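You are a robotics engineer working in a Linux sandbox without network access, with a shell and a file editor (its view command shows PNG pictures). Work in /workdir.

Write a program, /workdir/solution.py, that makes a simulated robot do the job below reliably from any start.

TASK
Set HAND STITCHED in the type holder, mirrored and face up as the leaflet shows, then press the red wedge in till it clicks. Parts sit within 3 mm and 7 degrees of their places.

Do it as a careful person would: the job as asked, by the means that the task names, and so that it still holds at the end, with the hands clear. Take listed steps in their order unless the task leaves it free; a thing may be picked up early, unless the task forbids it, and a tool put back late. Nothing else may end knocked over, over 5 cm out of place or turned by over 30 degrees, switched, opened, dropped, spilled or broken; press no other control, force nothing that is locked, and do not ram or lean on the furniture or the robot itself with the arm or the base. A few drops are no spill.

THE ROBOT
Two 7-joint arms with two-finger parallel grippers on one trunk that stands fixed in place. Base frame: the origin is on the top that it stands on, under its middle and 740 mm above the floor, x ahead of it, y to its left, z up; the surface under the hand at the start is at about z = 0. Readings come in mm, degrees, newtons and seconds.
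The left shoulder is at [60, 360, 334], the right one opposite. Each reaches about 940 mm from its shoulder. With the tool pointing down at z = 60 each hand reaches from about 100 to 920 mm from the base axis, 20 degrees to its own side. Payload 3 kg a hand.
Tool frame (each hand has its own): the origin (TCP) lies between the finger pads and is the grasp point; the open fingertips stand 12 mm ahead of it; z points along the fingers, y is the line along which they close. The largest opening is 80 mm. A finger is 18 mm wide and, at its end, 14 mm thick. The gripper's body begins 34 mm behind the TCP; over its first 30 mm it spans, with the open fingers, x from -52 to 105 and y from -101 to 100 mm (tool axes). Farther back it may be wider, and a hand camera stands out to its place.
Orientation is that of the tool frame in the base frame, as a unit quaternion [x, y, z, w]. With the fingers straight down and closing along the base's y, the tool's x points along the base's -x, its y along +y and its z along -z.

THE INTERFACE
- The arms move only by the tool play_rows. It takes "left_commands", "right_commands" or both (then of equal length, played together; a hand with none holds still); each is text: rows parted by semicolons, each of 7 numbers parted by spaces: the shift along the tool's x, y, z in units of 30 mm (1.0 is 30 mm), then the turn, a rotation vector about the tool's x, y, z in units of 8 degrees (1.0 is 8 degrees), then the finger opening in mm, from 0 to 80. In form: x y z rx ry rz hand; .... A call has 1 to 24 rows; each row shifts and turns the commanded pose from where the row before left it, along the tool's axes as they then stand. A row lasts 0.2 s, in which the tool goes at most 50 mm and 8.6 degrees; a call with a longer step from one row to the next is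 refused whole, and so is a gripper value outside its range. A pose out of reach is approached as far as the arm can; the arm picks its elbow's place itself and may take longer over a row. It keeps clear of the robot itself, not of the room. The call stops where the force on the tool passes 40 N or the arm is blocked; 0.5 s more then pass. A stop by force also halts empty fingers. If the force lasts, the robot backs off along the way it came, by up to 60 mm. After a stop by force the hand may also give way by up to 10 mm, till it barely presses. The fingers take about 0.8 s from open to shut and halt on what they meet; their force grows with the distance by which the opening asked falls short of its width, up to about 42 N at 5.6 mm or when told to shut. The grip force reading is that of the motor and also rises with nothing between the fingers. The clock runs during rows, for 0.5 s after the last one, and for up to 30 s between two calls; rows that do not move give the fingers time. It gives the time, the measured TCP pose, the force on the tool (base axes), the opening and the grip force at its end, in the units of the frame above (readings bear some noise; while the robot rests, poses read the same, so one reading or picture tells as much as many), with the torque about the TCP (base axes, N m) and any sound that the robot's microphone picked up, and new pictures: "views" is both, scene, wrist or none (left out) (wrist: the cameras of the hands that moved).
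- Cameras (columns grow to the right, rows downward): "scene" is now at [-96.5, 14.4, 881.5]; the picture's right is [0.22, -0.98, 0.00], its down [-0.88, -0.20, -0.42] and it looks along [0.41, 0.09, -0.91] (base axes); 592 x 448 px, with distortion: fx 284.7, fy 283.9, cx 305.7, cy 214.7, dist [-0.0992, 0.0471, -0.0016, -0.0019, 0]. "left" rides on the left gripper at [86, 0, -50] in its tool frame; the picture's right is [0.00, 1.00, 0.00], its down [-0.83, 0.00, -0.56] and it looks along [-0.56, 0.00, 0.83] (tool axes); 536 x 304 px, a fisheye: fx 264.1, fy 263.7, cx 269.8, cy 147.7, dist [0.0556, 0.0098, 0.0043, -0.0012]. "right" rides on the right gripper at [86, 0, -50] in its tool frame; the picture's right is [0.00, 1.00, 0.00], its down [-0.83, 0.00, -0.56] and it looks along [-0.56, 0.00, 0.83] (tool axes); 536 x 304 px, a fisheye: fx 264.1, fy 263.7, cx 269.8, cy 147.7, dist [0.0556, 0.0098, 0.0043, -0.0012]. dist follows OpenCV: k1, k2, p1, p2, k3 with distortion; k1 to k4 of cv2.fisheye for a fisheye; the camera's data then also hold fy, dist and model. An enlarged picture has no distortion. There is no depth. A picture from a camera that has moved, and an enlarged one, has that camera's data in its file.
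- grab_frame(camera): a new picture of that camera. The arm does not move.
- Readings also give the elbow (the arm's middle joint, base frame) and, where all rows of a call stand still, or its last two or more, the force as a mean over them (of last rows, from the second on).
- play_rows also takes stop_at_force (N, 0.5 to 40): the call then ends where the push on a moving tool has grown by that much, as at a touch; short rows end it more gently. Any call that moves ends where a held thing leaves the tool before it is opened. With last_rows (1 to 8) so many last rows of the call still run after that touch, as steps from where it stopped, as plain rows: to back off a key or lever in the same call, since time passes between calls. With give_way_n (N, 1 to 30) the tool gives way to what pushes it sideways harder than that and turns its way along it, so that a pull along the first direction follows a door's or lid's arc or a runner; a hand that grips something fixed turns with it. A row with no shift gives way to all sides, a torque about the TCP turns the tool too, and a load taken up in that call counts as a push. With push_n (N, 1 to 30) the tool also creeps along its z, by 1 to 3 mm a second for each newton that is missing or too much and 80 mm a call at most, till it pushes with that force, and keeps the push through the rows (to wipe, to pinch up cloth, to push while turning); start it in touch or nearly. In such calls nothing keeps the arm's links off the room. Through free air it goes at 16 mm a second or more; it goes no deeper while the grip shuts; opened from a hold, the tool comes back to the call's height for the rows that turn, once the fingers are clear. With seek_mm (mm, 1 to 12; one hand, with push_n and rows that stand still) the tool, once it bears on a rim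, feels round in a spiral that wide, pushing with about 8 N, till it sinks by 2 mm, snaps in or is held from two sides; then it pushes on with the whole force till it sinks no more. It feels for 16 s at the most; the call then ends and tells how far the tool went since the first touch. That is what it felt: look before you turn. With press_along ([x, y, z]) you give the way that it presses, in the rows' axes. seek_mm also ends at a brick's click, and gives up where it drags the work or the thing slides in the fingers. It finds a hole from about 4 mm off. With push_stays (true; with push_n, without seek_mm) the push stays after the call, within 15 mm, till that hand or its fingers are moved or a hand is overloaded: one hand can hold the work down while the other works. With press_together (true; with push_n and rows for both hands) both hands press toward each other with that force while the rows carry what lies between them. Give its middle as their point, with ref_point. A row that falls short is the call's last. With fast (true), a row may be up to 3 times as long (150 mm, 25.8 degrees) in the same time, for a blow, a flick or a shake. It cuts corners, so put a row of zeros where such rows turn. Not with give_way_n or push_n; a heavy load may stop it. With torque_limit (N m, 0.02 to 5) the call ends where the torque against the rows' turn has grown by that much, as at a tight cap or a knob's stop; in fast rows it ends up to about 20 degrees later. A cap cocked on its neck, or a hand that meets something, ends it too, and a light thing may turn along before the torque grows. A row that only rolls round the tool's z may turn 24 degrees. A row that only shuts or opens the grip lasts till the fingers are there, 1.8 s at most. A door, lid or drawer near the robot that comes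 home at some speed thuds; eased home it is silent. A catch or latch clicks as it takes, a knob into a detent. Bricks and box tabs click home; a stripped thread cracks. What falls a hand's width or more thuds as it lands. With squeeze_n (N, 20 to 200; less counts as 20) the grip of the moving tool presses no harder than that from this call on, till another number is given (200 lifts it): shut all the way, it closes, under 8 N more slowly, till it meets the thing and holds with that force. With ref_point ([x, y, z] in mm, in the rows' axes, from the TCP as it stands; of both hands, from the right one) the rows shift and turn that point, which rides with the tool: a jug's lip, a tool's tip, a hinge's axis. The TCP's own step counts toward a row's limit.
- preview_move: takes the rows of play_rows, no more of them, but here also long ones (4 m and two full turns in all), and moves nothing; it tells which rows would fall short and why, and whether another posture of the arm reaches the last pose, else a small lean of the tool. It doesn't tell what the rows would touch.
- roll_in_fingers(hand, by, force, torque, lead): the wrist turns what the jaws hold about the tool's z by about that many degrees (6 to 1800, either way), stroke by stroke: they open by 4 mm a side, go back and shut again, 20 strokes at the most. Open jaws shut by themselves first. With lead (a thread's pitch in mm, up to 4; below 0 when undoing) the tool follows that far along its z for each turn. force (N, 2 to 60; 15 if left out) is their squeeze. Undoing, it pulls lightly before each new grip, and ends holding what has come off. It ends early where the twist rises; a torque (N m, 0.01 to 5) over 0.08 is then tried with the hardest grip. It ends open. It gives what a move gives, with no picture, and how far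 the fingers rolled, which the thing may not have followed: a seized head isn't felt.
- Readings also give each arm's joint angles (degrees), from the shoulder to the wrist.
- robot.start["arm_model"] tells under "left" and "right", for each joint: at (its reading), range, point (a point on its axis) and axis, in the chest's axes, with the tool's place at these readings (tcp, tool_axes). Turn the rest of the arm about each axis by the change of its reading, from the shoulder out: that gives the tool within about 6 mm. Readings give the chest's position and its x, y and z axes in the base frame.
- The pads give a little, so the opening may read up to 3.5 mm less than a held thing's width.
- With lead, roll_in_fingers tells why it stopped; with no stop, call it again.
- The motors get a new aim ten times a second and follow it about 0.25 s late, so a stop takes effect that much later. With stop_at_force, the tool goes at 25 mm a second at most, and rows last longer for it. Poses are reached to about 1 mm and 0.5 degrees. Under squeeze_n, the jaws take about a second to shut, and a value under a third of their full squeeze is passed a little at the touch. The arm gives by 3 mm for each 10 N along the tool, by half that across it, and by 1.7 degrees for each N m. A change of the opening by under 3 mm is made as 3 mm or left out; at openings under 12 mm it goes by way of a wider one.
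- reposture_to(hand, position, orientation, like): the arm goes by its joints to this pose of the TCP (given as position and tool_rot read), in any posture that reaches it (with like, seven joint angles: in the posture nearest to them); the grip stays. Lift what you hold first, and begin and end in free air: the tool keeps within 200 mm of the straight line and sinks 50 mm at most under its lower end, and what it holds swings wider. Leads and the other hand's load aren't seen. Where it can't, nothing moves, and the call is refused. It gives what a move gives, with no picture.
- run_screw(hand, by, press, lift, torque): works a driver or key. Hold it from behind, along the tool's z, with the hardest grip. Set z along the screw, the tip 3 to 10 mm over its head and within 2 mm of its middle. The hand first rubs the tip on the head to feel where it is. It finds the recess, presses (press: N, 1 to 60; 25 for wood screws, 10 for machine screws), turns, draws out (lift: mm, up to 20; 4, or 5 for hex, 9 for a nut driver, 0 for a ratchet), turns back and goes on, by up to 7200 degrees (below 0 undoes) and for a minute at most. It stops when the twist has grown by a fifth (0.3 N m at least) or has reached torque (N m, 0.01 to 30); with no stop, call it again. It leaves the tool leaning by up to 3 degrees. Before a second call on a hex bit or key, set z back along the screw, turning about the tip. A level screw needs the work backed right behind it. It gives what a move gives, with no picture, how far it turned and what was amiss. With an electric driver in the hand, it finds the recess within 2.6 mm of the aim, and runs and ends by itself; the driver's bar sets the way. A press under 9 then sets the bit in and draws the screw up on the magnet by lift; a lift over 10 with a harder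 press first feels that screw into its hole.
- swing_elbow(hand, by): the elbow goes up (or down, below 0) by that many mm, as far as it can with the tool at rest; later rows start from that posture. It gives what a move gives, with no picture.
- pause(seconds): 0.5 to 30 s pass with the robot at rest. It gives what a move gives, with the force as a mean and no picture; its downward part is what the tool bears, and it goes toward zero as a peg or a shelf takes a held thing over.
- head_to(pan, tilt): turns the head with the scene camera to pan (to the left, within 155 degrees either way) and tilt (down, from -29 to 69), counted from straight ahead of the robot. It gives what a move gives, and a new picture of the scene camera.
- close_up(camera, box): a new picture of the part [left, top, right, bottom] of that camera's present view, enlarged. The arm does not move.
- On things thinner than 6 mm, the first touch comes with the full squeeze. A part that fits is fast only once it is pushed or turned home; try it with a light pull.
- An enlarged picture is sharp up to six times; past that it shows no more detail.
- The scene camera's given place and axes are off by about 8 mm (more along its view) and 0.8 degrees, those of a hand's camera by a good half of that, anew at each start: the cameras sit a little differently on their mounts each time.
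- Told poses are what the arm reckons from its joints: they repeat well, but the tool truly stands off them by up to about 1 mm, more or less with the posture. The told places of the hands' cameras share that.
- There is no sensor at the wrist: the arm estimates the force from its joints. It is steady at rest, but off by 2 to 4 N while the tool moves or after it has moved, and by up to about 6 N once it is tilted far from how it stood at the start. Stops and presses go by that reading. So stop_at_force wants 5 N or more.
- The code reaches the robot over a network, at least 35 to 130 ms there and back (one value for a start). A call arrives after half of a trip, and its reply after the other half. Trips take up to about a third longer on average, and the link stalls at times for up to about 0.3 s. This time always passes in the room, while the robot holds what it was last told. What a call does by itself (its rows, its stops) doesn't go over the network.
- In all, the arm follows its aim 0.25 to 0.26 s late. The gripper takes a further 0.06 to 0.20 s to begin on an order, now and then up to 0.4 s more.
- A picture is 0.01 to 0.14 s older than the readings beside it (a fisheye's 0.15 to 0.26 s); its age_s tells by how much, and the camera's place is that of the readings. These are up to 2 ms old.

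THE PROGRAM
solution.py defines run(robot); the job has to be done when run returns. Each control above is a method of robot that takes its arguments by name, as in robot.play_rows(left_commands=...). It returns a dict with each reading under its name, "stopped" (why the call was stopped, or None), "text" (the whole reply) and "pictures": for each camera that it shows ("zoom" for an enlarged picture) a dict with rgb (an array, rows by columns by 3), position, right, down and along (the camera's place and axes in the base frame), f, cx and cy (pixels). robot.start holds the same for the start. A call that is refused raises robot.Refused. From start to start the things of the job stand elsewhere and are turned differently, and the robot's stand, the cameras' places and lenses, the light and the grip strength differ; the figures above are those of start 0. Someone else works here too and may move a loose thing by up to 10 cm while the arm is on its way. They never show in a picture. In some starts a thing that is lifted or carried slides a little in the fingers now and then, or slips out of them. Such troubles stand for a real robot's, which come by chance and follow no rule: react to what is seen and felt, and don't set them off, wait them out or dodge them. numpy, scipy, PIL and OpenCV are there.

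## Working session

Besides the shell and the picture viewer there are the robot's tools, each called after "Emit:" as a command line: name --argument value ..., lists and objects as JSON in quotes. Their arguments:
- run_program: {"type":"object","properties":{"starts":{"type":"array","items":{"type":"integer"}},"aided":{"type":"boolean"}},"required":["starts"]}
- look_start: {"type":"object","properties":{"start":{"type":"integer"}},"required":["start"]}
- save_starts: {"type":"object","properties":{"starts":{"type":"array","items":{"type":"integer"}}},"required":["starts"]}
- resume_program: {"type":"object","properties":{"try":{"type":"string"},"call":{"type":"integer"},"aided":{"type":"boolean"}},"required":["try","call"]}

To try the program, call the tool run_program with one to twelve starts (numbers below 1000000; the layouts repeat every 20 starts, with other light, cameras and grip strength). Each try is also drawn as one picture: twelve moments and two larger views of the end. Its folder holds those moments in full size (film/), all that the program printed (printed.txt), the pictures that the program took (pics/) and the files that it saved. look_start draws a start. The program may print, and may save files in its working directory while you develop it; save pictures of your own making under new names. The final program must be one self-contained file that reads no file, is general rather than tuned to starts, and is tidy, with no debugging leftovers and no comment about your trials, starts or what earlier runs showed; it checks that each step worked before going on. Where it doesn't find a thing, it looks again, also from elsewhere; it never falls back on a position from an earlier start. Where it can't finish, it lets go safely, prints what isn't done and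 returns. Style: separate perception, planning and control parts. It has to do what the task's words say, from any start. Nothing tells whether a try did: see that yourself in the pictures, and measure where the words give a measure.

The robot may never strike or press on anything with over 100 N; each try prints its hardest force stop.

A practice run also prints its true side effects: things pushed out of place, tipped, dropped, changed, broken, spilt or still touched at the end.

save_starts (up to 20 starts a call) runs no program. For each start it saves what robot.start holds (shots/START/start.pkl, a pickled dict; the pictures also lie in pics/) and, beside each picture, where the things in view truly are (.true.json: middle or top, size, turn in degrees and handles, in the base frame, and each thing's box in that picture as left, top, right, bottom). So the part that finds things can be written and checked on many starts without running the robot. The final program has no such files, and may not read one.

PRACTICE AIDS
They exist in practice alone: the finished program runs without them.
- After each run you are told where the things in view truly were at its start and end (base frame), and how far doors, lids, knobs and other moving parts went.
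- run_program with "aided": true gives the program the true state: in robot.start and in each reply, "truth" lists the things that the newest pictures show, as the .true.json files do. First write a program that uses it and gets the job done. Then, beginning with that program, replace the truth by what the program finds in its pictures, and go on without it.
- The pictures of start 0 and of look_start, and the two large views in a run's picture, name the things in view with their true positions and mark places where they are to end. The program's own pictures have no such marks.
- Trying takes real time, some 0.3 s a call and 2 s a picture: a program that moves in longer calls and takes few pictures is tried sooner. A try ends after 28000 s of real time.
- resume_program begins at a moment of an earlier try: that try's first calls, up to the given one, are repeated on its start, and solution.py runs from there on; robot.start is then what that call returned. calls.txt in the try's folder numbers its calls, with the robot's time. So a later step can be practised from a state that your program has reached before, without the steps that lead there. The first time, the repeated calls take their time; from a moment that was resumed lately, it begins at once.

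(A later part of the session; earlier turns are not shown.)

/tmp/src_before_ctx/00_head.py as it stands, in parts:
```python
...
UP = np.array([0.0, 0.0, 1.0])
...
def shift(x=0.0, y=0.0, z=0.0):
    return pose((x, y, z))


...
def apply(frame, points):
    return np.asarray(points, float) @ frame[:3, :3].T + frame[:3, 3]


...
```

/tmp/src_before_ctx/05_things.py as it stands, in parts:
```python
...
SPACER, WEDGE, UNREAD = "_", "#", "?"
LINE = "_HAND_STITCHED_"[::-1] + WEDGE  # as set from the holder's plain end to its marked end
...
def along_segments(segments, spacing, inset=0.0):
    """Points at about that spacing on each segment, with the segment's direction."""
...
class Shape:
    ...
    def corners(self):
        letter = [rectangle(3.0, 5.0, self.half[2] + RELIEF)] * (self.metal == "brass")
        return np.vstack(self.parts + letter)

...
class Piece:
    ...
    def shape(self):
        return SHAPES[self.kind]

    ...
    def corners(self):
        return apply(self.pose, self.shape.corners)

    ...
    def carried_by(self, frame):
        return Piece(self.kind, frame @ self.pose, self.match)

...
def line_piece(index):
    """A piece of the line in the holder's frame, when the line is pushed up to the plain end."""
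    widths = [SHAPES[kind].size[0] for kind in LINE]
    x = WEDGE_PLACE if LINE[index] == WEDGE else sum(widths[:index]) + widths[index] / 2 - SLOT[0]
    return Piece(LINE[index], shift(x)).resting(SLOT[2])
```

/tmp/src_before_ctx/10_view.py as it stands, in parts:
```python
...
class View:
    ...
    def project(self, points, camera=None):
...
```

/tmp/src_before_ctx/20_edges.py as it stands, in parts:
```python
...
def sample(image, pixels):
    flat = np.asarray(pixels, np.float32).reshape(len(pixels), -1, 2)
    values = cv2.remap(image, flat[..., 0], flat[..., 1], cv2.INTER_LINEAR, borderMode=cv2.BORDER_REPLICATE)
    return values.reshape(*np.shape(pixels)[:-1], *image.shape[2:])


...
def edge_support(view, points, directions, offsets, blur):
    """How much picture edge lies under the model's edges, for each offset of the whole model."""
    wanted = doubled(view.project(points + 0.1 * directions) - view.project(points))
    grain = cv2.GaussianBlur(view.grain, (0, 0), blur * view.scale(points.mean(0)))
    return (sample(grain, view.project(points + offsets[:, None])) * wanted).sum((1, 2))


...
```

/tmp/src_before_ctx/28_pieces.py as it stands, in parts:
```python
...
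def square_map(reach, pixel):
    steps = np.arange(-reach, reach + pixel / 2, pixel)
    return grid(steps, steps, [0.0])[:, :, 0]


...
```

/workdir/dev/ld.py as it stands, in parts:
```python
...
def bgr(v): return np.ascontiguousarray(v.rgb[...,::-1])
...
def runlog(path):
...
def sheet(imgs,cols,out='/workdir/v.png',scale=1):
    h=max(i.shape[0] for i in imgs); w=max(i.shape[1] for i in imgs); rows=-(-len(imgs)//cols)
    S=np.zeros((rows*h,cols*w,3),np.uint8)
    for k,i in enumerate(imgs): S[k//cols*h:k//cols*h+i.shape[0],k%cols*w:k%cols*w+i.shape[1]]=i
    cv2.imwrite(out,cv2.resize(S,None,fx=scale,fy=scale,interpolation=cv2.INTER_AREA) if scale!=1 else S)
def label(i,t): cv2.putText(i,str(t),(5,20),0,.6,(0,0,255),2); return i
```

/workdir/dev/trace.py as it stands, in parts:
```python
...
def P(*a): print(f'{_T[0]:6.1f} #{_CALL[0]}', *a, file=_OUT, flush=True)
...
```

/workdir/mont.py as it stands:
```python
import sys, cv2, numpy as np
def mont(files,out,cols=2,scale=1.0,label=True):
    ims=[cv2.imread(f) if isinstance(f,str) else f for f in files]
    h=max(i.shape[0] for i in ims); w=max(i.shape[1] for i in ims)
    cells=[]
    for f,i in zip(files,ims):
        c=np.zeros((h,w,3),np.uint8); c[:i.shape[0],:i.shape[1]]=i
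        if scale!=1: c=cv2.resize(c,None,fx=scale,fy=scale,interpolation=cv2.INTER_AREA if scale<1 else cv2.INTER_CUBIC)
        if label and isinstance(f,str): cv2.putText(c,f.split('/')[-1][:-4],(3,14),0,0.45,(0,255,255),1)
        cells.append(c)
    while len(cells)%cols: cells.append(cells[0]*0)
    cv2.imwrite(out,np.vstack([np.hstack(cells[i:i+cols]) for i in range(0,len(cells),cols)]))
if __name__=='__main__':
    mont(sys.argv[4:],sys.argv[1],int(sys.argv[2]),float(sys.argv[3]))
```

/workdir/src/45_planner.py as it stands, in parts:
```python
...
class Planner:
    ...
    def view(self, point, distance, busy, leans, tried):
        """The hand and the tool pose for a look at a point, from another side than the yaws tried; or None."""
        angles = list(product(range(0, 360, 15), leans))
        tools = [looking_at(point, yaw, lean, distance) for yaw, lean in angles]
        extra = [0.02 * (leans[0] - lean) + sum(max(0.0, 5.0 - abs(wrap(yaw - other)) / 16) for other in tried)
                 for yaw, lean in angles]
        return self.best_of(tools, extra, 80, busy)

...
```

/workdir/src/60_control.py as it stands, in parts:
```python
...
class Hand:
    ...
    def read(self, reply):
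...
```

```bash
cd /workdir && cat src/70_job.py && cat dev/t_fs.py && cat build.sh
```

```text
# ======================================================================================
# The job
# ======================================================================================

HELD_BOX = [205, 174, 335, 304]  # the part of a hand's picture that shows the piece in the fingers
OVERVIEWS = {  # the point that a wide picture is aimed at, and the tool's yaw and lean for it
    "left": (((320, 500, 0), 0, 28), ((300, 295, 0), 0, 28), ((330, 75, 0), -40, 20)),
    "right": (((300, -185, 0), 0, 28), ((330, 35, 0), 40, 20)),
}
ENTRY_GAP = 3.0  # a piece goes into the slot this far from its neighbour, and is then slid up to it
SLOT_HOVER = 58.0  # from this high over its place, the held piece does not hide its neighbour
PATIENCE = 12  # setbacks in a row, with no further piece set, after which the job is given up


class Typesetter:
    """Does the job with one hand at a time, while the other one rests."""

    def __init__(self, robot):
        self.hands = {name: Hand(robot, name) for name in HANDS}
        self.planner = Planner({name: hand.model for name, hand in self.hands.items()})
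        self.refused = robot.Refused
        self.busy = None
        self.last_seen = np.array([300.0, 0.0, 0.0])
        self.locked = False
        self.released = 0  # at how many places of the line a piece has been let go

    @property
    def bench(self):
        return self.planner.bench

    def use(self, name):
        if self.busy not in (None, name):
            self.hands[self.busy].park()
        self.busy = name
        return self.hands[name]

    def go(self, hand, goal, *onward):
        """Brings a hand over everything to a pose from which it can go onward; long high ways lead by its rest."""
        far = np.linalg.norm((goal - hand.aim)[:3, 3]) > 100.0
        try:
            if far and max(goal[2, 3], hand.aim[2, 3]) > 170.0 and not hand.held:
                hand.park()
                hand.swing_to(hand.model.aloft(goal, LOFT))
            elif far:
                hand.raise_elbow()
            opening = round(max(hand.opening, hand.gap))
            routes = self.planner.routes(hand.name, hand.aim, hand.joints[6], goal, opening, hand.held)
            path = next((path for path in routes if hand.can_follow(*path, *onward)), None)
            if path is None:
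                raise NoWay(f"the {hand.name} arm finds no way")
            hand.travel(*path)
        except Trouble:
            self.planner.failures.append((hand.name, (goal, *onward)[-1]))
            raise

    # ---- Looking round ----

    def calibrate(self):
        """Finds how each camera sits on its hand, where that is not known yet."""
        for hand in self.hands.values():
            hand.park()
        for name, hand in self.hands.items():
            for yaw in (0.0, 30.0, -30.0):
                if hand.mount is NOMINAL_MOUNT:
                    self.use(name).opening = 80
                    hand.travel(looking_at(np.array([300.0, 0.8 * hand.model.shoulder[1], 0.0]), yaw, 25.0, 400.0))
                    hand.mount = fit_mount([hand.look(box) for box in FINGER_BOXES])

    def overview(self, offset):
        """Wide pictures of the table from both hands."""
        views = []
        for name in HANDS:
            hand = self.use(name)
            hand.opening = 80
            hand.park()
            for point, yaw, lean in OVERVIEWS[name]:
                goal = looking_at(point + offset, yaw, lean, 400.0)
                hand.swing_to(goal)
                hand.travel(goal)
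                views.append(hand.look())
        return views

    def look_down(self, point, distance, leans=(30.0, 15.0), tried=()):
        """Brings a camera over a point; returns its hand, or None where no hand can get there."""
        for _ in range(4):
            choice = self.planner.view(point, distance, self.busy, leans, tried)
            if choice is None:
                break
            hand = self.use(choice[0])
            hand.opening = 80
            with suppress(NoWay):
                self.go(hand, choice[1])
                return hand
        return None

    def inspect(self, point, metal):
        """Looks at a point from three sides, and notes the piece that is there."""
        point, views = np.array([*point[:2], (self.bench.level_at(point) or 0.0) + ROAM]), []
        for _ in range(3):
            hand = self.look_down(point, 170.0, (0.0,), [heading(view.tool) for view in views])
            if hand is None:
                return
            views.append(hand.look_at(point, 80.0))
        self.bench.loose += filter(None, [locate(views, metal, point, self.bench)])

    def search(self, point, reach, wanted=()):
        """Notes the loose pieces within reach of a point, and follows up faint signs of the wanted metals."""
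        bench, point = self.bench, np.array([*point[:2], 20.0])
        hand = self.look_down(point, 260.0)
        pieces = find_pieces(hand.look_at(point, 2 * reach + 30.0), point, reach, bench) if hand else []
        bench.loose += filter(bench.is_plain, pieces)
        for piece in sorted(pieces, key=lambda piece: -piece.match):
            metal = piece.shape.metal
            if bench.is_free(piece.place) and piece.match > (0.3 if metal in bench.missing() & {*wanted} else 0.55):
                self.inspect(piece.place, metal)

    def read_line(self):
        """Measures the holder and counts the pieces that stand in their places."""
        bench = self.bench
        hand = self.look_down(bench.holder[:3, 3], 300.0)
        if hand is None:
            raise Trouble("the holder is out of reach")
        views = [hand.look_at(apply(bench.holder, [x, 0, 25]), 160.0) for x in (-60, 60)]
        bench.holder, match = fit_holder(views, bench.holder, 8.0)
        if match < 0.35:
            raise Trouble("the holder is not where it seemed to be")
        bench.count = 0
        while bench.count < self.released:
            place = line_piece(bench.count).place
            if find_set(views[int(place[0] > 0)], bench.holder, bench.count) is None:
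                hand = self.look_down(apply(bench.holder, place), 200.0)
                if not hand or not find_set(hand.look_at(apply(bench.holder, place), 90.0), bench.holder, bench.count):
                    break
            bench.count += 1

    def survey(self):
        """Finds the holder, the trays and all pieces that are still needed."""
        for offset in np.array([(0, 0, 0), (-40, 50, 0), (40, -50, 0)], float):
            views = self.overview(offset)
            holder = spot_holder(views)
            if holder is not None:
                break
        else:
            raise Trouble("the holder is not to be seen")
        trays = spot_trays(views)
        self.planner.bench = Bench(holder, trays, clutter_heights(views, holder, trays))
        self.read_line()
        if self.bench.count < len(LINE):
            for tray in trays:
                self.search(tray[:3, 3], 95.0)
        tiles = grid(np.arange(130.0, 461.0, 110.0), np.arange(-440.0, 560.0, 110.0), [0.0]).reshape(-1, 3)
        for tile in [self.last_seen, *self.nearest_first(tiles)]:
            if self.bench.missing() and self.bench.level_at(tile) is not None:
                self.search(tile, 75.0, self.bench.missing())
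        slot = grid(np.arange(-110.0, 111.0, 22.0), [0.0], [0.0]).reshape(-1, 3)
        for point in self.nearest_first(apply(self.bench.holder, slot)):
            for metal in self.bench.missing():
                self.inspect(point, metal)

    def nearest_first(self, points):
        return sorted(points, key=lambda point: np.linalg.norm(point - self.last_seen))

    # ---- Handling ----

    def lower(self, hand, tool, lead_in, force):
        """Comes straight down to a pose from that far over it; returns how far short a touch stopped it."""
        if hand.model.lowest_joint(hand.joints)[0] - (hand.tool[2, 3] - tool[2, 3]) > 105.0:
            path = [shift(z=height) @ tool for height in (lead_in, 6.0, 4.0, 2.5, 1.2, 0.0)]
            if hand.move(*path, step=8.0, stop_at_force=force):
                return hand.tool[2, 3] - tool[2, 3]
            if np.linalg.norm((hand.tool - tool)[:3, 3]) < 3.5:
                return 0.0
        hand.aim = hand.tool
        self.planner.failures.append((hand.name, tool))
        raise Trouble(f"the {hand.name} arm cannot come down far enough")

    def let_go(self, hand):
        """Opens the fingers and rises clear of the piece."""
        width, hand.held = hand.gap, None
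        hand.grip(round(width + FINGER_ROOM))
        hand.travel(shift(z=HOVER) @ hand.aim, step=20.0)

    def take(self, carry):
        """Takes the piece up, and returns the hand; returns None if the plan has to be made anew."""
        hand, piece = self.use(carry.hand), carry.piece
        self.last_seen, hand.opening = piece.place, opening_for(carry.pick, piece)
        grazing, backed_off = carry.pick[2, 0] < -0.1, carry.pick @ shift(z=HOVER / carry.pick[2, 2])
        try:
            self.go(hand, shift(z=HOVER) @ upright(carry.pick) if grazing else backed_off, carry.pick)
        except NoWay:
            return None
        view = hand.look_at(piece.place, 90.0)
        found = find_again(view, piece, self.bench.boxes(piece))
        if found is None:
            raise Trouble(f"{name_of(piece.kind)} is not where it was")
        pick, moved = found.pose @ inverse(piece.pose) @ carry.pick, difference(piece.pose, found.pose)
        piece.pose = found.pose
        newcomers = list(filter(self.bench.is_plain, find_pieces(view, piece.place, 25.0, self.bench)))
        self.bench.loose += newcomers
        if newcomers or np.abs(moved[:3]).max() > 4.0 or np.abs(moved[3:]).max() > 10.0:
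            return None
        if grazing:
            hand.travel(shift(z=HOVER) @ pick)
        if self.lower(hand, pick, 25.0, 9.0) > 2.0:
            self.planner.failures.append((hand.name, pick))
            raise Trouble(f"the fingers met something beside {name_of(piece.kind)}")
        hand.grip(0)
        if abs(hand.gap + 0.9 - width_in(in_fingers(pick, piece))) > 1.3:
            self.planner.failures.append((hand.name, pick))
            self.let_go(hand)
            raise Trouble(f"{name_of(piece.kind)} is not square in the fingers")
        hand.held = in_fingers(hand.tool, piece)
        self.bench.loose.remove(piece)
        hand.travel(shift(z=32.0) @ hand.aim, step=16.0)
        return hand

    def check_grip(self, hand, tolerance):
        """Looks at the held piece, and takes note if it has slid by more than the tolerance (mm)."""
        view = hand.look(HELD_BOX)
        found = fit_held(view, hand.held, 2.0)
        if found.match < 0.6:
            found = max(found, fit_held(view, hand.held, 5.0), key=lambda fit: fit.match)
        if found.match < 0.3:
            raise Trouble(f"{name_of(found.kind)} has shifted in the fingers")
        slide = difference(hand.held.pose, found.pose)
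        if np.linalg.norm(slide[:3]) > tolerance or np.linalg.norm(slide[3:]) > 3.0 * tolerance:
            hand.held = found

    def put_down(self, hand, put):
        """Puts the held piece down at about that tool pose, feeling for the table."""
        goal = hand.held.carried_by(put)
        tool = release_pose(hand.held, goal.resting(self.bench.level_at(goal.place) or 0.0))
        self.go(hand, shift(z=32.0) @ tool, tool)
        self.lower(hand, shift(z=-0.5) @ tool, 20.0, 6.0)
        self.last_seen = goal.place
        self.let_go(hand)

    def measure_slot(self, hand, end):
        """Measures the holder round the end of the line; returns how much longer the line is than it should be."""
        bench, last, over = self.bench, self.bench.count - 1, hand.aim
        for aside in (0.0, -35.0):
            if aside:
                hand.travel(over @ shift(aside))
            view = hand.look_at(apply(bench.holder, [end + 3.0, 0.0, 30.0]), 90.0)
            if aside:
                hand.travel(over)
            boxes = [hand.held.carried_by(view.tool).box, *(piece.box for piece in bench.row)]
            holder, match = fit_holder([view], bench.holder, 3.0, boxes)
            neighbour = bench.count and find_set(view, holder, last)
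            if match > 0.3 and neighbour is not None:
                bench.holder = holder
                return neighbour.place[0] - line_piece(last).place[0] if neighbour else 0.0
        raise Trouble("the holder is not where it was")

    def insert(self, hand, carry):
        """Sets the held piece into the slot and slides it up to its neighbour."""
        bench, index = self.bench, self.bench.count
        place = line_piece(index)
        wanted = inverse(carry.put) @ bench.holder @ place.pose
        twin = min(hand.held.twins(), key=lambda twin: np.linalg.norm(difference(wanted, twin)[3:]))
        flip = inverse(twin) @ hand.held.pose

        def tool_for(x, lift):
            return bench.holder @ shift(x - place.place[0], 0, lift) @ place.pose @ flip @ inverse(hand.held.pose)

        for tolerance in (2.5, 0.0, 0.0):
            self.go(hand, upright(tool_for(place.place[0] + ENTRY_GAP, SLOT_HOVER)), tool_for(place.place[0], 1.2))
            self.last_seen = hand.tool[:3, 3]
            self.check_grip(hand, tolerance)
            slack = self.measure_slot(hand, place.place[0] - place.shape.half[0])
            if place.kind == WEDGE:
                entry, lift = place.place[0], 3.0
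            else:
                entry, lift = place.place[0] + slack + ENTRY_GAP, 1.2
            if self.lower(hand, tool_for(entry, lift), 26.0, 12.0) < 2.5:
                break
            hand.travel(shift(z=30.0) @ hand.aim, step=16.0)
        else:
            raise Trouble(f"{name_of(place.kind)} does not go into the slot")
        if place.kind != WEDGE:
            hand.move(tool_for(place.place[0] + min(slack, 0.0) - 0.8, lift), step=1.0, stop_at_force=9.0)
        self.released = max(self.released, index + 1)
        self.let_go(hand)
        view = hand.look_at(apply(bench.holder, place.place), 90.0)
        if find_set(view, bench.holder, index) is None:
            raise Trouble(f"{name_of(place.kind)} is not in its place")
        bench.count += 1

    def advance(self):
        """Makes one carry toward setting the next piece."""
        carry = self.planner.next_carry(self.busy)
        if carry is None:
            raise Trouble(f"there is no way to take {name_of(LINE[self.bench.count])}")
        hand = self.take(carry)
        if hand and carry.sets:
            self.insert(hand, carry)
        elif hand:
            self.put_down(hand, carry.put)
            self.search(self.last_seen, 30.0)

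    def set_next(self):
        """Sets the next piece of the line, in as many carries as that takes."""
        index = self.bench.count
        for _ in range(20):
            self.advance()
            if self.bench.count > index:
                return
        raise Trouble(f"{name_of(LINE[index])} cannot be brought into the line")

    def press_wedge(self):
        """Presses on the wedge's knob with shut fingers, harder and harder, until it clicks."""
        choice = self.planner.press(self.busy)
        if choice is None:
            raise Trouble("the wedge is out of reach")
        hand, over = self.use(choice[0]), choice[1]
        hand.opening, hand.heard = 0, ""
        self.go(hand, shift(z=20.0) @ over, shift(z=-8.0) @ over)
        hand.grip(0)
        self.lower(hand, shift(z=-2.0) @ over, 12.0, 6.0)
        for depth in np.arange(4.0, 17.0):
            if "snap" in hand.heard or "click" in hand.heard or hand.force[2] > 32.0:
                break
            hand.move(shift(z=-depth) @ over, settle=2)
        self.locked = "snap" in hand.heard or "click" in hand.heard
        hand.travel(shift(z=HOVER) @ over, step=20.0)
        if not self.locked:
            raise Trouble("the wedge has not clicked")

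    def recover(self):
        """Lifts the busy hand clear, and puts down on a free spot what it still holds."""
        if self.busy is None:
            return
        hand = self.hands[self.busy]
        self.last_seen = hand.tool[:3, 3]
        with suppress(Trouble):
            hand.travel(at_height(hand.aim, max(hand.aim[2, 3], 75.0)), step=20.0)
        if hand.held:
            put = self.planner.unloading(hand.name, hand.tool, hand.held)
            if put is None:
                raise Trouble(f"there is no room to put {name_of(hand.held.kind)} down")
            try:
                self.put_down(hand, put)
            except Trouble:
                if hand.held:
                    hand.swing_to(hand.rise())
                raise

    def work(self):
        """Does the job, starting afresh after each setback; returns what is in the way, or None."""
        planner, problem, furthest = self.planner, None, 0
        while planner.setbacks < PATIENCE:
            try:
                self.recover()
                self.calibrate()
                self.survey()
                while self.bench.count < len(LINE):
                    self.set_next()
                    if self.bench.count > furthest:
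                        furthest, planner.setbacks = self.bench.count, 0
                if not self.locked:
                    self.press_wedge()
                self.read_line()
                if self.bench.count < len(LINE):
                    raise Trouble(f"{name_of(LINE[self.bench.count])} is not in its place")
                return None
            except (Trouble, self.refused) as trouble:
                problem = str(trouble)
                planner.setbacks += 1
        return problem

    def withdraw(self):
        with suppress(Trouble, self.refused):
            self.recover()
        for hand in self.hands.values():
            with suppress(Trouble, self.refused):
                hand.park()


def name_of(kind):
    return {SPACER: "a spacer", WEDGE: "the wedge", UNREAD: "a type"}.get(kind, f"the type {kind}")


def run(robot):
    setter = Typesetter(robot)
    problem = setter.work()
    setter.withdraw()
    if problem:
        count, state = setter.bench.count if setter.bench else 0, "locked" if setter.locked else "not locked"
        print(f"Not done: {problem}. {count} of {len(LINE)} parts were last seen in place; the wedge is {state}.")
    else:
        print("The line is set and the wedge has clicked in.")
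# replays find_set / find_again on logged runs and reports changes
exec(open('/workdir/dev/ld.py').read())
from multiprocessing import Pool
def one(r):
    L,V=runlog(r); out=[]
    for n,a,res in L:
        if n=='find_set' and LINE[a[2]] in STROKES:
            p=line_piece(a[2]).carried_by(a[1]); f=read_face(a[0],p,5.0,p.kind,(0.0,)).seen_from(a[1])
            out.append((r,n,a[0].n,p.kind,res is not None,f.match,f.place[1],f.place[0]-(res or line_piece(a[2])).place[0]))
        if n=='find_again' and a[1].kind in STROKES and a[1].upright:
            f=find_again(*a); m=read_face(a[0],a[1],6.0,a[1].kind,(-7.5,0.0,7.5)).match
            out.append((r,n,a[0].n,a[1].kind,res is not None,m,float(f is not None),np.linalg.norm(f.place-res.place) if f and res else 0))
    return out
rs=[r.split('/')[-1] for p in sys.argv[1:] for r in sorted(glob.glob(f'/workdir/runs/{p}*'))]
with Pool(2) as P: R=sum(P.map(one,rs),[])
for n in ('find_set','find_again'):
    ok=[r for r in R if r[1]==n and r[4]]
    print(n,len(ok),'match',np.percentile([r[5] for r in ok],[0,1,10,50]),'shift',np.percentile([abs(r[7]) for r in ok],[50,99,100]))
    for r in R:
        if r[1]==n and not r[4]: print('   ',*[round(x,2) if isinstance(x,float) else x for x in r])
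#!/bin/sh
cd /workdir; if [ "$1" = final ]; then cat src/*.py > solution.py; else cat src/*.py dev/trace.py $@ > solution.py; fi; python -m py_compile solution.py && wc -l solution.py
```

```bash
cd /workdir && cat dev/ld.py && cat dev/trace.py && cat dev/sum2.sh && cat dev/final.py && cat src/10_view.py && ls runs | tail -30
```

```text
import glob,pickle,sys,time
for f in sorted(glob.glob('/workdir/src/*.py')):
    exec(compile(open(f).read(),f,'exec'))
sys.path.insert(0,'/workdir')
from mont import mont
np.set_printoptions(precision=2,suppress=True,linewidth=200)
def mkview(d):
    v=View.__new__(View); v.__dict__.update(d); return v
def load(path):
    log,T=pickle.load(open(path,'rb'))
    return [(t,h,mkview(d)) for t,h,d in log],T
def bgr(v): return np.ascontiguousarray(v.rgb[...,::-1])
def survey(s): return load(glob.glob(f'/workdir/runs/01[12]_start{s}/log.pkl')[0])
def ortho(v,x0,x1,y0,y1,z,res):
    X,Y=np.meshgrid(np.arange(x1,x0,-res),np.arange(y1,y0,-res),indexing='ij')
    px=v.project(np.stack([X,Y,X*0+z],-1)).astype(np.float32)
    return cv2.remap(bgr(v),px[...,0],px[...,1],cv2.INTER_CUBIC)
def calibrated(s):
    import os
    f=f'/tmp/cal{s}.pkl'; L,T=survey(s)
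    if not os.path.exists(f): pickle.dump({hh:fit_mount([v for tg,h,v in L if tg=='f80' and h==hh]) for hh in HANDS},open(f,'wb'))
    M=pickle.load(open(f,'rb'))
    for tg,h,v in L: v.mount=M[h]
    return L,T
DEBUG=False
def draw(v,pieces,img=None):
    i=bgr(v).copy() if img is None else img
    for p in pieces:
        pts,_=shown_edges(v,p,())
        for x,y in v.project(apply(p.pose,pts)): cv2.circle(i,(int(x*4),int(y*4)),3,(0,255,0),-1,cv2.LINE_AA,2)
        x,y=v.project(p.place); cv2.putText(i,f"{p.kind}{'' if p.upright else ' L' if p.pose[2,2]>-.5 else ' D'} {p.match:.2f}",(int(x)+10,int(y)-25),0,.55,(255,255,0),2)
    return i
def runlog(path):
    L,V=pickle.load(open(sorted(glob.glob(f'/workdir/runs/{path}*/log.pkl'),key=len)[0],'rb'))
    vs=[]
    for d in V:
        d=dict(d); d['rgb']=cv2.imdecode(d['rgb'],-1); vs.append(mkview(d))
    def thaw(x):
        if isinstance(x,tuple) and x and isinstance(x[0],str):
            if x[0]=='V': return vs[x[1]].placed(x[2],x[3])
            if x[0]=='P': return Piece(*x[1:])
            if x[0]=='B': return Bench(x[1],x[2],x[3].astype(np.float32),thaw(x[4]),x[5])
            if x[0]=='T' and len(x)==2: return tuple(thaw(y) for y in x[1])
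        if isinstance(x,list): return [thaw(y) for y in x]
        return x
    return [(n,thaw(a),thaw(r)) for n,a,r in L],vs
def sheet(imgs,cols,out='/workdir/v.png',scale=1):
    h=max(i.shape[0] for i in imgs); w=max(i.shape[1] for i in imgs); rows=-(-len(imgs)//cols)
    S=np.zeros((rows*h,cols*w,3),np.uint8)
    for k,i in enumerate(imgs): S[k//cols*h:k//cols*h+i.shape[0],k%cols*w:k%cols*w+i.shape[1]]=i
    cv2.imwrite(out,cv2.resize(S,None,fx=scale,fy=scale,interpolation=cv2.INTER_AREA) if scale!=1 else S)
def label(i,t): cv2.putText(i,str(t),(5,20),0,.6,(0,0,255),2); return i


# ---------------- dev tracing (not part of the solution) ----------------
import pickle, time as _time, traceback as _tb
np.set_printoptions(precision=1, suppress=True, linewidth=220)
_OUT = open('out.txt', 'w'); _LOG = []; _T = [0.0]; _CALL=[0]; _TRUTH=[None]; _NPIC=[0]
def P(*a): print(f'{_T[0]:6.1f} #{_CALL[0]}', *a, file=_OUT, flush=True)
def _s(x):
    if isinstance(x, Piece): return f"<{x.kind} {x.place} h{heading(x.pose):.1f} z{x.pose[2,:3]*10} m{x.match:.2f}>"
    if isinstance(x, np.ndarray) and x.shape == (4, 4): return f"[{x[:3,3]} h{heading(x):.1f} l{np.degrees(np.arcsin(np.clip(x[2,0],-1,1))):.1f}]"
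    if isinstance(x, View): return f"v{getattr(x,'n','?')}"
    if isinstance(x, Carry): return f"Carry({x.cost:.2f} {x.hand} {_s(x.piece)} {_s(x.pick)} -> {_s(x.put)} {x.sets})"
    if isinstance(x, (list, tuple)): return '(' + ', '.join(map(_s, x)) + ')'
    if isinstance(x, (float, np.floating)): return f"{x:.2f}"
    if isinstance(x, Hand): return x.name
    return str(x)
def _freeze(x):
    if isinstance(x, View): return ('V', x.n, x.tool, x.mount)
    if isinstance(x, Piece): return ('P', x.kind, x.pose.copy(), x.match)
    if isinstance(x, list): return [_freeze(y) for y in x]
    if isinstance(x, tuple): return ('T', [_freeze(y) for y in x])
    if isinstance(x, Bench): return ('B', x.holder.copy(), x.trays, x.clutter.astype(np.float16), [_freeze(p) for p in x.loose], x.count)
    if callable(x): return None
    return x
_VIEWS=[]; _DEPTH=[0]
def _wrap(name, show=lambda a: ''):
    f = globals()[name]
    def g(*a):
        _DEPTH[0]+=1; t=_time.process_time()
        try: r = f(*a)
        finally: _DEPTH[0]-=1
        if not _DEPTH[0]:
            _LOG.append((name, [_freeze(x) for x in a], _freeze(r)))
            P('  ', name, _s(a[0]), show(a), '=>', _s(r), f'({_time.process_time()-t:.1f}s)')
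        return r
    globals()[name] = g
for _n, _sh in (('fit_mount', lambda a: ''), ('spot_holder', lambda a: ''), ('spot_trays', lambda a: ''), ('fit_holder', lambda a: _s(a[1])), ('find_pieces', lambda a: ''), ('locate', lambda a: f'{a[1]} {a[2]}'),
                ('find_again', lambda a: _s(a[1])), ('fit_held', lambda a: _s(a[1])), ('find_set', lambda a: f'{a[2]} nominal {line_piece(a[2]).place[0]:.1f}')):
    _wrap(_n, _sh)
_look = Hand.look
def _l(self, box=None):
    v = _look(self, box); v.n = len(_VIEWS); _VIEWS.append({k: x for k, x in v.__dict__.items()}); _VIEWS[-1]['hand']=self.name; _VIEWS[-1]['truth']=_TRUTH[0]; return v
Hand.look = _l
_move = Hand.move
def _m(self, *path, **k):
    r='exc'
    try: r = _move(self, *path, **k); return r
    finally:
        e = difference(path[-1], self.tool) if path else np.zeros(6)
        P('    move', self.name, _s(path[-1]) if path else '', len(path), k.get('stop_at_force', ''), 'err', e, 'F', self.force, 'gap', self.gap, 'q', np.round(self.joints).astype(int), r or '', self.heard)
Hand.move = _m
_next = Planner.next_carry
def _n(self, *a):
    t=_time.process_time(); r = _next(self, *a); P('PLAN', self.bench.count, _s(r), f'({_time.process_time()-t:.1f}s)'); return r
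Planner.next_carry = _n
def _ti(self, *a): Exception.__init__(self, *a); P('TROUBLE', *a)
Trouble.__init__ = _ti
class _Robot:
    def __init__(s, r): s._r = r; s.start = r.start; s.Refused = r.Refused
    def __getattr__(s, n):
        def f(**k):
            r = getattr(s._r, n)(**k); _T[0] = r.get('t', _T[0]); _CALL[0]+=1; _TRUTH[0]=r.get('truth')
            if n=='preview_move':
                if 'fall short' in r['text']: P('    PREVIEW', r['text'][-170:])
            elif n not in('play_rows','close_up','grab_frame'): P('   ', n, r['stopped'], np.round(r[k.get('hand','left')+'_joint angles']))
            return r
        return f
_run = run
def run(robot):
    try: _run(_Robot(robot))
    except BaseException: P(_tb.format_exc()); raise
    finally:
        P('END')
        for v in _VIEWS: v['rgb']=cv2.imencode('.png',v['rgb'])[1]
        pickle.dump((_LOG, _VIEWS), open('log.pkl', 'wb'))
#!/bin/sh
/workdir/dev/sum.sh $1 'TROUBLE|stopped|Error|PREVIEW|None \(.*s\)$' ${2:-150} | grep -v " 6 6.0 F.*gap 0.0" | awk '{ if ($3=="PREVIEW" && prev=="PREVIEW") {n++; next} if (n) print "   (+" n " previews)"; n=0; prev=$3; print}' | sed -E 's/would fall short: row [0-9, ]*//; s/\/workdir\/runs\///'
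# python dev/final.py RUN... : the last two views of each try, straightened to the holder
exec(open('/workdir/dev/t_set.py').read().split("if __name__")[0])
ims=[]
for run in runs(sys.argv[1:]):
    L,V=runlog(run); n,a,r=[c for c in L if c[0]=='fit_holder' and len(c[1][0])==2][-1]
    pts=grid(np.arange(24,-24,-.25),np.arange(-130,130,.25),[38.])[:,:,0][...,[1,0,2]]
    w=apply(r[0],pts); half=pts.shape[1]//2
    ims.append(label(np.hstack([sample(bgr(v),v.project(w[:,s])) for v,s in zip(a[0],(slice(half),slice(half,None)))]),run[4:]))
sheet(ims,2 if len(ims)>4 else 1,scale=.75 if len(ims)>4 else 1)
# ======================================================================================
# Perception: cameras
# ======================================================================================

CAMERA_AXES = unit(np.array([[0.0, 1.0, 0.0], [-0.827, 0.0, -0.562], [-0.562, 0.0, 0.827]])).T
NOMINAL_MOUNT = pose((86.0, 0.0, -50.0), CAMERA_AXES)


class View:
    """One picture of a hand's camera, with the tool's pose and opening when it was taken."""

    def __init__(self, picture, tool, opening, mount=NOMINAL_MOUNT):
        self.rgb = np.asarray(picture["rgb"])
        self.focal = np.array([picture["f"], picture.get("fy", picture["f"])], float)
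        self.centre = np.array([picture["cx"], picture["cy"]], float)
        self.bend = np.asarray(picture["dist"]) if picture.get("model") == "fisheye" else None
        self.tool, self.opening, self.mount = tool, opening, mount
        self.size = np.array(self.rgb.shape[1::-1])

    def placed(self, tool, mount):
        """The same picture, as taken from another pose."""
        twin = copy.copy(self)
        twin.tool, twin.mount = tool, mount
        return twin

    @cached_property
    def tones(self):
        """The picture with its exposure levelled and its shadows lifted."""
        rgb = self.rgb.astype(np.float32)
        return np.sqrt((rgb + 4.0) / np.float32(np.percentile(rgb[::4, ::4], 80) + 4.0))

    @cached_property
    def hues(self):
        """Per pixel: the logs of red over green, of blue over green, and of the brightness."""
        logs = np.log(cv2.GaussianBlur(self.rgb.astype(np.float32), (0, 0), 0.8) + 6.0)
        return np.dstack([logs[..., 0] - logs[..., 1], logs[..., 2] - logs[..., 1], logs[..., 1]])

    @cached_property
    def grain(self):
        """The direction of the edge at each pixel, as a doubled angle that is short on weak edges."""
        smooth = cv2.GaussianBlur(self.tones, (0, 0), 1.2)
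        across, down = (cv2.Sobel(smooth, cv2.CV_32F, *order, scale=0.125) for order in ((1, 0), (0, 1)))
        xx, xy, yy = (across**2).sum(2), (across * down).sum(2), (down**2).sum(2)
        return np.dstack([yy - xx, -2 * xy]) / (xx + yy + np.float32(0.02**2))[..., None]

    @property
    def camera(self):
        return self.tool @ self.mount

    def project(self, points, camera=None):
        local = apply(inverse(self.camera if camera is None else camera), points)
        flat = local[..., :2] / np.maximum(local[..., 2:], 1e-3)
        if self.bend is not None:
            radius = np.linalg.norm(flat, axis=-1, keepdims=True) + 1e-12
            angle = np.arctan(radius)
            flat = flat * angle * np.polyval([*self.bend[::-1], 1.0], angle**2) / radius
        return flat * self.focal + self.centre

    def shows(self, points):
        pixels = self.project(points)
        return ((pixels > 4) & (pixels < self.size - 5)).all(-1)

    def scale(self, points):
        """Pixels per mm at these points."""
        return self.focal[0] / np.maximum(apply(inverse(self.camera), points)[..., 2], 1.0)

    def on_level(self, pixels, z):
        """Where the rays through these pixels meet the level plane at height z."""
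        flat = (np.asarray(pixels, float) - self.centre) / self.focal
        if self.bend is not None:
            radius = np.linalg.norm(flat, axis=-1, keepdims=True) + 1e-12
            angle = radius
            for _ in range(8):
                angle = radius / np.polyval([*self.bend[::-1], 1.0], angle**2)
            flat = flat * np.tan(angle) / radius
        rays = np.concatenate([flat, np.ones_like(flat[..., :1])], -1) @ self.camera[:3, :3].T
        eye = self.camera[:3, 3]
        return eye + rays * (z - eye[2]) / np.minimum(rays[..., 2:], -1e-3)


023_start146
023_start147
023_start148
023_start149
024_start150
024_start151
024_start152
024_start153
024_start154
024_start155
024_start156
024_start157
024_start158
024_start159
024_start160
025_start16
026_start171
026_start176
026_start178
026_start179
027_start181
027_start184
027_start196
027_start199
028_start196
029_start183
029_start187
029_start198
029_start216
030_start16
```

```bash
cd /workdir && cat > dev/t_wedge.py <<'EOF'
exec(open('/workdir/dev/ld.py').read())
from multiprocessing import Pool
def feats(view, holder, index):
    nominal = line_piece(index); piece = nominal.carried_by(holder)
    x, y, z = piece.shape.half
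    points, directions = along_segments([[(end, -y, z), (end, y, z)] for end in (-x, x)], 1.0, 1.0)
    steps = np.arange(-4.0 if index else -2.0, 6.1, 0.25)
    support = edge_support(view, apply(piece.pose, points), directions @ holder[:3, :3].T, np.outer(steps, holder[:3, 0]), 0.3) / len(points) - 0.015 * steps**2
    found = Piece(piece.kind, nominal.pose @ shift(steps[support.argmax()]), support.max())
    knob = apply(holder @ found.pose, square_map(3.0, 1.0) + UP * piece.shape.corners[:, 2].max())
    h=sample(view.hues, view.project(knob))
    return support.max(), steps[support.argmax()], np.median(h[..., :2].sum(-1)), np.median(h[...,0]), np.median(h[...,1]), np.median(h[...,2])
def one(r):
    try: L,V=runlog(r)
    except Exception as e: return []
    out=[]
    for n,a,res in L:
        if n=='find_set' and LINE[a[2]]==WEDGE:
            out.append((r,a[0].n,res is not None,*feats(*a)))
    return out
rs=[r.split('/')[-1] for p in sys.argv[1:] for r in sorted(glob.glob(f'/workdir/runs/{p}*'))]
with Pool(2) as P: R=sum(P.map(one,rs),[])
for r in sorted(R,key=lambda r:r[5])[:10]: print(*[round(float(x),2) if isinstance(x,(float,np.floating)) else x for x in r])
print()
for r in sorted(R,key=lambda r:r[3])[:6]: print(*[round(float(x),2) if isinstance(x,(float,np.floating)) else x for x in r])
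print(len(R))
EOF
python dev/t_wedge.py 023 024 026 027 029
```

```text
023_start148 117 True 0.56 -1.25 0.33 0.39 -0.06 5.07
023_start148 115 True 0.61 -1.25 0.38 0.45 -0.07 4.87
023_start148 108 False 0.22 -3.0 0.43 0.5 -0.07 4.6
024_start160 93 True 0.3 0.75 0.46 0.46 -0.0 5.01
029_start183 107 True 0.73 -0.25 0.47 0.57 -0.09 4.86
029_start183 105 True 0.69 0.25 0.48 0.56 -0.09 4.86
023_start143 133 True 0.38 0.5 0.48 0.59 -0.1 4.49
024_start153 93 True 0.64 0.25 0.53 0.61 -0.08 4.93
024_start157 97 True 0.74 -1.5 0.55 0.57 -0.02 4.99
029_start183 98 False 0.29 -2.5 0.55 0.67 -0.1 4.42

023_start148 108 False 0.22 -3.0 0.43 0.5 -0.07 4.6
029_start183 98 False 0.29 -2.5 0.55 0.67 -0.1 4.42
024_start160 93 True 0.3 0.75 0.46 0.46 -0.0 5.01
024_start152 82 True 0.35 1.25 0.78 0.8 -0.02 4.37
024_start155 114 True 0.35 1.0 0.81 1.0 -0.18 4.3
023_start143 133 True 0.38 0.5 0.48 0.59 -0.1 4.49
60
```

```bash
cd /workdir && cat > /tmp/w.py <<'EOF'
exec(open('/workdir/dev/ld.py').read())
ims=[]
for r,n0 in (('023_start148',108),('029_start183',98),('024_start160',93),('024_start152',82),('024_start155',114),('023_start143',133)):
    L,V=runlog(r)
    for n,a,res in L:
        if n=='find_set' and a[0].n==n0:
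            v=a[0]; p=line_piece(a[2]).carried_by(a[1])
            i=bgr(v).copy()
            x,y,z=p.shape.half
            pts,_=along_segments([[(end, -y, z), (end, y, z)] for end in (-x, x)], 1.0, 1.0)
            for X,Y in v.project(apply(p.pose,pts)): cv2.circle(i,(int(X*4),int(Y*4)),3,(0,255,0),-1,cv2.LINE_AA,2)
            c=v.project(p.place).astype(int)
            i=cv2.resize(i[max(c[1]-150,0):c[1]+110,max(c[0]-130,0):c[0]+130],(520,520))
            ims.append(label(i,f'{r} {n0}'))
sheet(ims,3)
EOF
python /tmp/w.py; sed -n 1,182p src/05_things.py
```

```text
# ======================================================================================
# Models of the things
# ======================================================================================

SPACER, WEDGE, UNREAD = "_", "#", "?"
LINE = "_HAND_STITCHED_"[::-1] + WEDGE  # as set from the holder's plain end to its marked end

# The holder's parts as half length, half width and top; its x axis points to the marked end.
PLATE = (127.3, 28.0, 16.0)
RIM_OUTSIDE = (113.4, 14.35, 25.0)
RIM_INSIDE = (108.4, 9.45, 25.0)
SLOT = (107.0, 8.2, 16.0)
MARK = shift(99.0, -21.0)
WEDGE_PLACE = 99.3
TRAY_HALF, TRAY_FLOOR, TRAY_RIM = 90.0, 5.0, 10.0
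BASKET_RIM = 70.0
LEAFLET_HALF, LEAFLET_SLOPE, LEAFLET_TOP = 210.0, 1.9, 275.0  # it leans back, beyond the work
RELIEF = 1.5  # how far a letter stands out of its type


def along_segments(segments, spacing, inset=0.0):
    """Points at about that spacing on each segment, with the segment's direction."""
    points, directions = [], []
    for first, last in np.asarray(segments, float):
        length = np.linalg.norm(last - first)
        count = max(1, round((length - 2 * inset) / spacing))
        steps = inset + (np.arange(count) + 0.5) * (length - 2 * inset) / count
        points.append(first + np.outer(steps / length, last - first))
        directions.append(np.tile((last - first) / length, (count, 1)))
    return np.vstack(points), np.vstack(directions)


def loop(corners):
    return list(zip(corners, np.roll(corners, -1, axis=0)))


def rectangle(half_x, half_y, z):
    return np.array([[-half_x, -half_y, z], [half_x, -half_y, z], [half_x, half_y, z], [-half_x, half_y, z]])


def arc(x, y, half_x, half_y, first, last):
    angles = np.radians(np.linspace(first, last, 13))
    return list(zip(x + half_x * np.cos(angles), y + half_y * np.sin(angles)))


# The middle lines of the letters' strokes, as they print.
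STROKES = {
    "A": [[(-4.5, -6), (-0.4, 6), (0.4, 6), (4.5, -6)], [(-3, -2.3), (3, -2.3)]],
    "C": [arc(0, 0, 4.3, 5.1, 35, 325)],
    "D": [[(0, -5), (-4.1, -5), (-4.1, 5), *arc(-0.3, 0, 4.4, 5, 90, -90)]],
    "E": [[(3.8, 5), (-3.8, 5), (-3.8, -5), (4, -5)], [(-3.8, 0), (3.3, 0)]],
    "H": [[(-3.9, -6), (-3.9, 6)], [(3.9, -6), (3.9, 6)], [(-3.9, 0), (3.9, 0)]],
    "I": [[(0, -6), (0, 6)]],
    "L": [[(-3.4, 6), (-3.4, -5), (3.8, -5)]],
    "N": [[(-4, -6), (-4, 6), (-3.4, 6), (3.4, -6), (4, -6), (4, 6)]],
    "P": [[(-3.7, -6), (-3.7, 5), *arc(0.6, 2.1, 3.1, 2.9, 90, -90), (-3.7, -0.8)]],
    "S": [[*arc(0, 2.6, 3.6, 2.5, 15, 260), *arc(0.1, -2.5, 3.9, 2.6, 80, -168)]],
    "T": [[(-4.4, 5), (4.4, 5)], [(0, 5), (0, -6)]],
}


@dataclass(frozen=True)
class Shape:
    """A block with a tapered foot. Its origin is its middle; z points to its face."""

    metal: str
    size: tuple
    taper: tuple = (1.7, 0.8)  # height and inset
    knob: tuple = (0.0, 0.0)  # height and radius

    @property
    def half(self):
        return np.array(self.size) / 2

    @cached_property
    def rings(self):
        """The corners at the face, at the top of the taper and at the sole."""
        (x, y, z), (height, inset) = self.half, self.taper
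        return rectangle(x, y, z), rectangle(x, y, height - z), rectangle(x - inset, y - inset, -z)

    @cached_property
    def parts(self):
        """The corners of each convex part."""
        height, radius = self.knob
        knob = [[(x, y, self.half[2] + rise) for x, y in arc(0, 0, reach, reach, 0, 360)]
                for rise, reach in ((0, radius), (height - 1.5, radius), (height, radius - 1.5))]
        return [np.vstack(self.rings)] + [np.vstack(knob)] * (height > 0)

    @cached_property
    def corners(self):
        letter = [rectangle(3.0, 5.0, self.half[2] + RELIEF)] * (self.metal == "brass")
        return np.vstack(self.parts + letter)

    @cached_property
    def edges(self):
        """Points on the block's edges, their directions, and the normals of the two faces beside each."""
        face, waist, sole = self.rings
        sides = np.array([[0, -1, 0], [1, 0, 0], [0, 1, 0], [-1, 0, 0]])
        slopes = unit(sides - UP * self.taper[1] / self.taper[0])
        ends = [*loop(face), *loop(waist), *loop(sole), *zip(face, waist), *zip(waist, sole)]
        faces = [*zip(sides, [UP] * 4), *zip(sides, slopes), *zip(slopes, [-UP] * 4),
                 *zip(sides, np.roll(sides, 1, 0)), *zip(slopes, np.roll(slopes, 1, 0))]
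        parts = [along_segments([pair], 1.2, 0.5) for pair in ends]
        normals = np.repeat(faces, [len(points) for points, _ in parts], axis=0)
        return *(np.vstack(part) for part in zip(*parts)), normals


SHAPES = {letter: Shape("brass", (9 if letter == "I" else 14, 15.8, 21.5)) for letter in (*STROKES, UNREAD)}
SHAPES[SPACER] = Shape("steel", (11, 15.8, 19.8))
SHAPES[WEDGE] = Shape("red", (16, 16, 22), (4.0, 2.2), (6.0, 6.8))
SYMMETRY = {"H": 2, "I": 2, "N": 2, SPACER: 2, WEDGE: 4}  # equal turns about the piece's z


@dataclass(eq=False)
class Piece:
    kind: str
    pose: np.ndarray
    match: float = 1.0

    @property
    def shape(self):
        return SHAPES[self.kind]

    @property
    def place(self):
        return self.pose[:3, 3]

    @property
    def upright(self):
        return bool(self.pose[2, 2] > 0.98)

    @property
    def flat(self):
        """Whether one of its faces is level."""
        return bool(np.abs(self.pose[2, :3]).max() > 0.98)

    @property
    def corners(self):
        return apply(self.pose, self.shape.corners)

    @property
    def foot(self):
        return self.corners[:, 2].min()

    @property
    def box(self):
        return self.pose, self.shape.corners.min(0), self.shape.corners.max(0)

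    def moved(self, step):
        """The piece shifted, and turned about its middle, in the outer frame's axes."""
        return Piece(self.kind, shift(*self.place) @ step @ shift(*-self.place) @ self.pose, self.match)

    def seen_from(self, frame):
        return Piece(self.kind, inverse(frame) @ self.pose, self.match)

    def carried_by(self, frame):
        return Piece(self.kind, frame @ self.pose, self.match)

    def resting(self, level):
        """The piece raised or lowered so that it rests on that level."""
        return self.moved(shift(z=level - self.foot))

    def twins(self):
        """The poses in which the piece looks the same."""
        return [self.pose @ turn(z=angle) for angle in range(0, 360, 360 // SYMMETRY.get(self.kind, 1))]


def holder_boxes(holder):
    """The plate and the four walls of the slot, each as (pose, low corner, high corner)."""
    (x, y, z), (inner_x, inner_y, _) = RIM_OUTSIDE, RIM_INSIDE
    walls = [((-x, inner_y, 0), (x, y, z)), ((inner_x, -y, 0), (x, y, z))]
    plate = (holder, (-PLATE[0], -PLATE[1], 0), (*PLATE[:2], PLATE[2] - 1.0))
    return [plate] + [(side, *wall) for side in (holder, holder @ turn(z=180)) for wall in walls]


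def line_piece(index):
    """A piece of the line in the holder's frame, when the line is pushed up to the plain end."""
    widths = [SHAPES[kind].size[0] for kind in LINE]
    x = WEDGE_PLACE if LINE[index] == WEDGE else sum(widths[:index]) + widths[index] / 2 - SLOT[0]
    return Piece(LINE[index], shift(x)).resting(SLOT[2])
```

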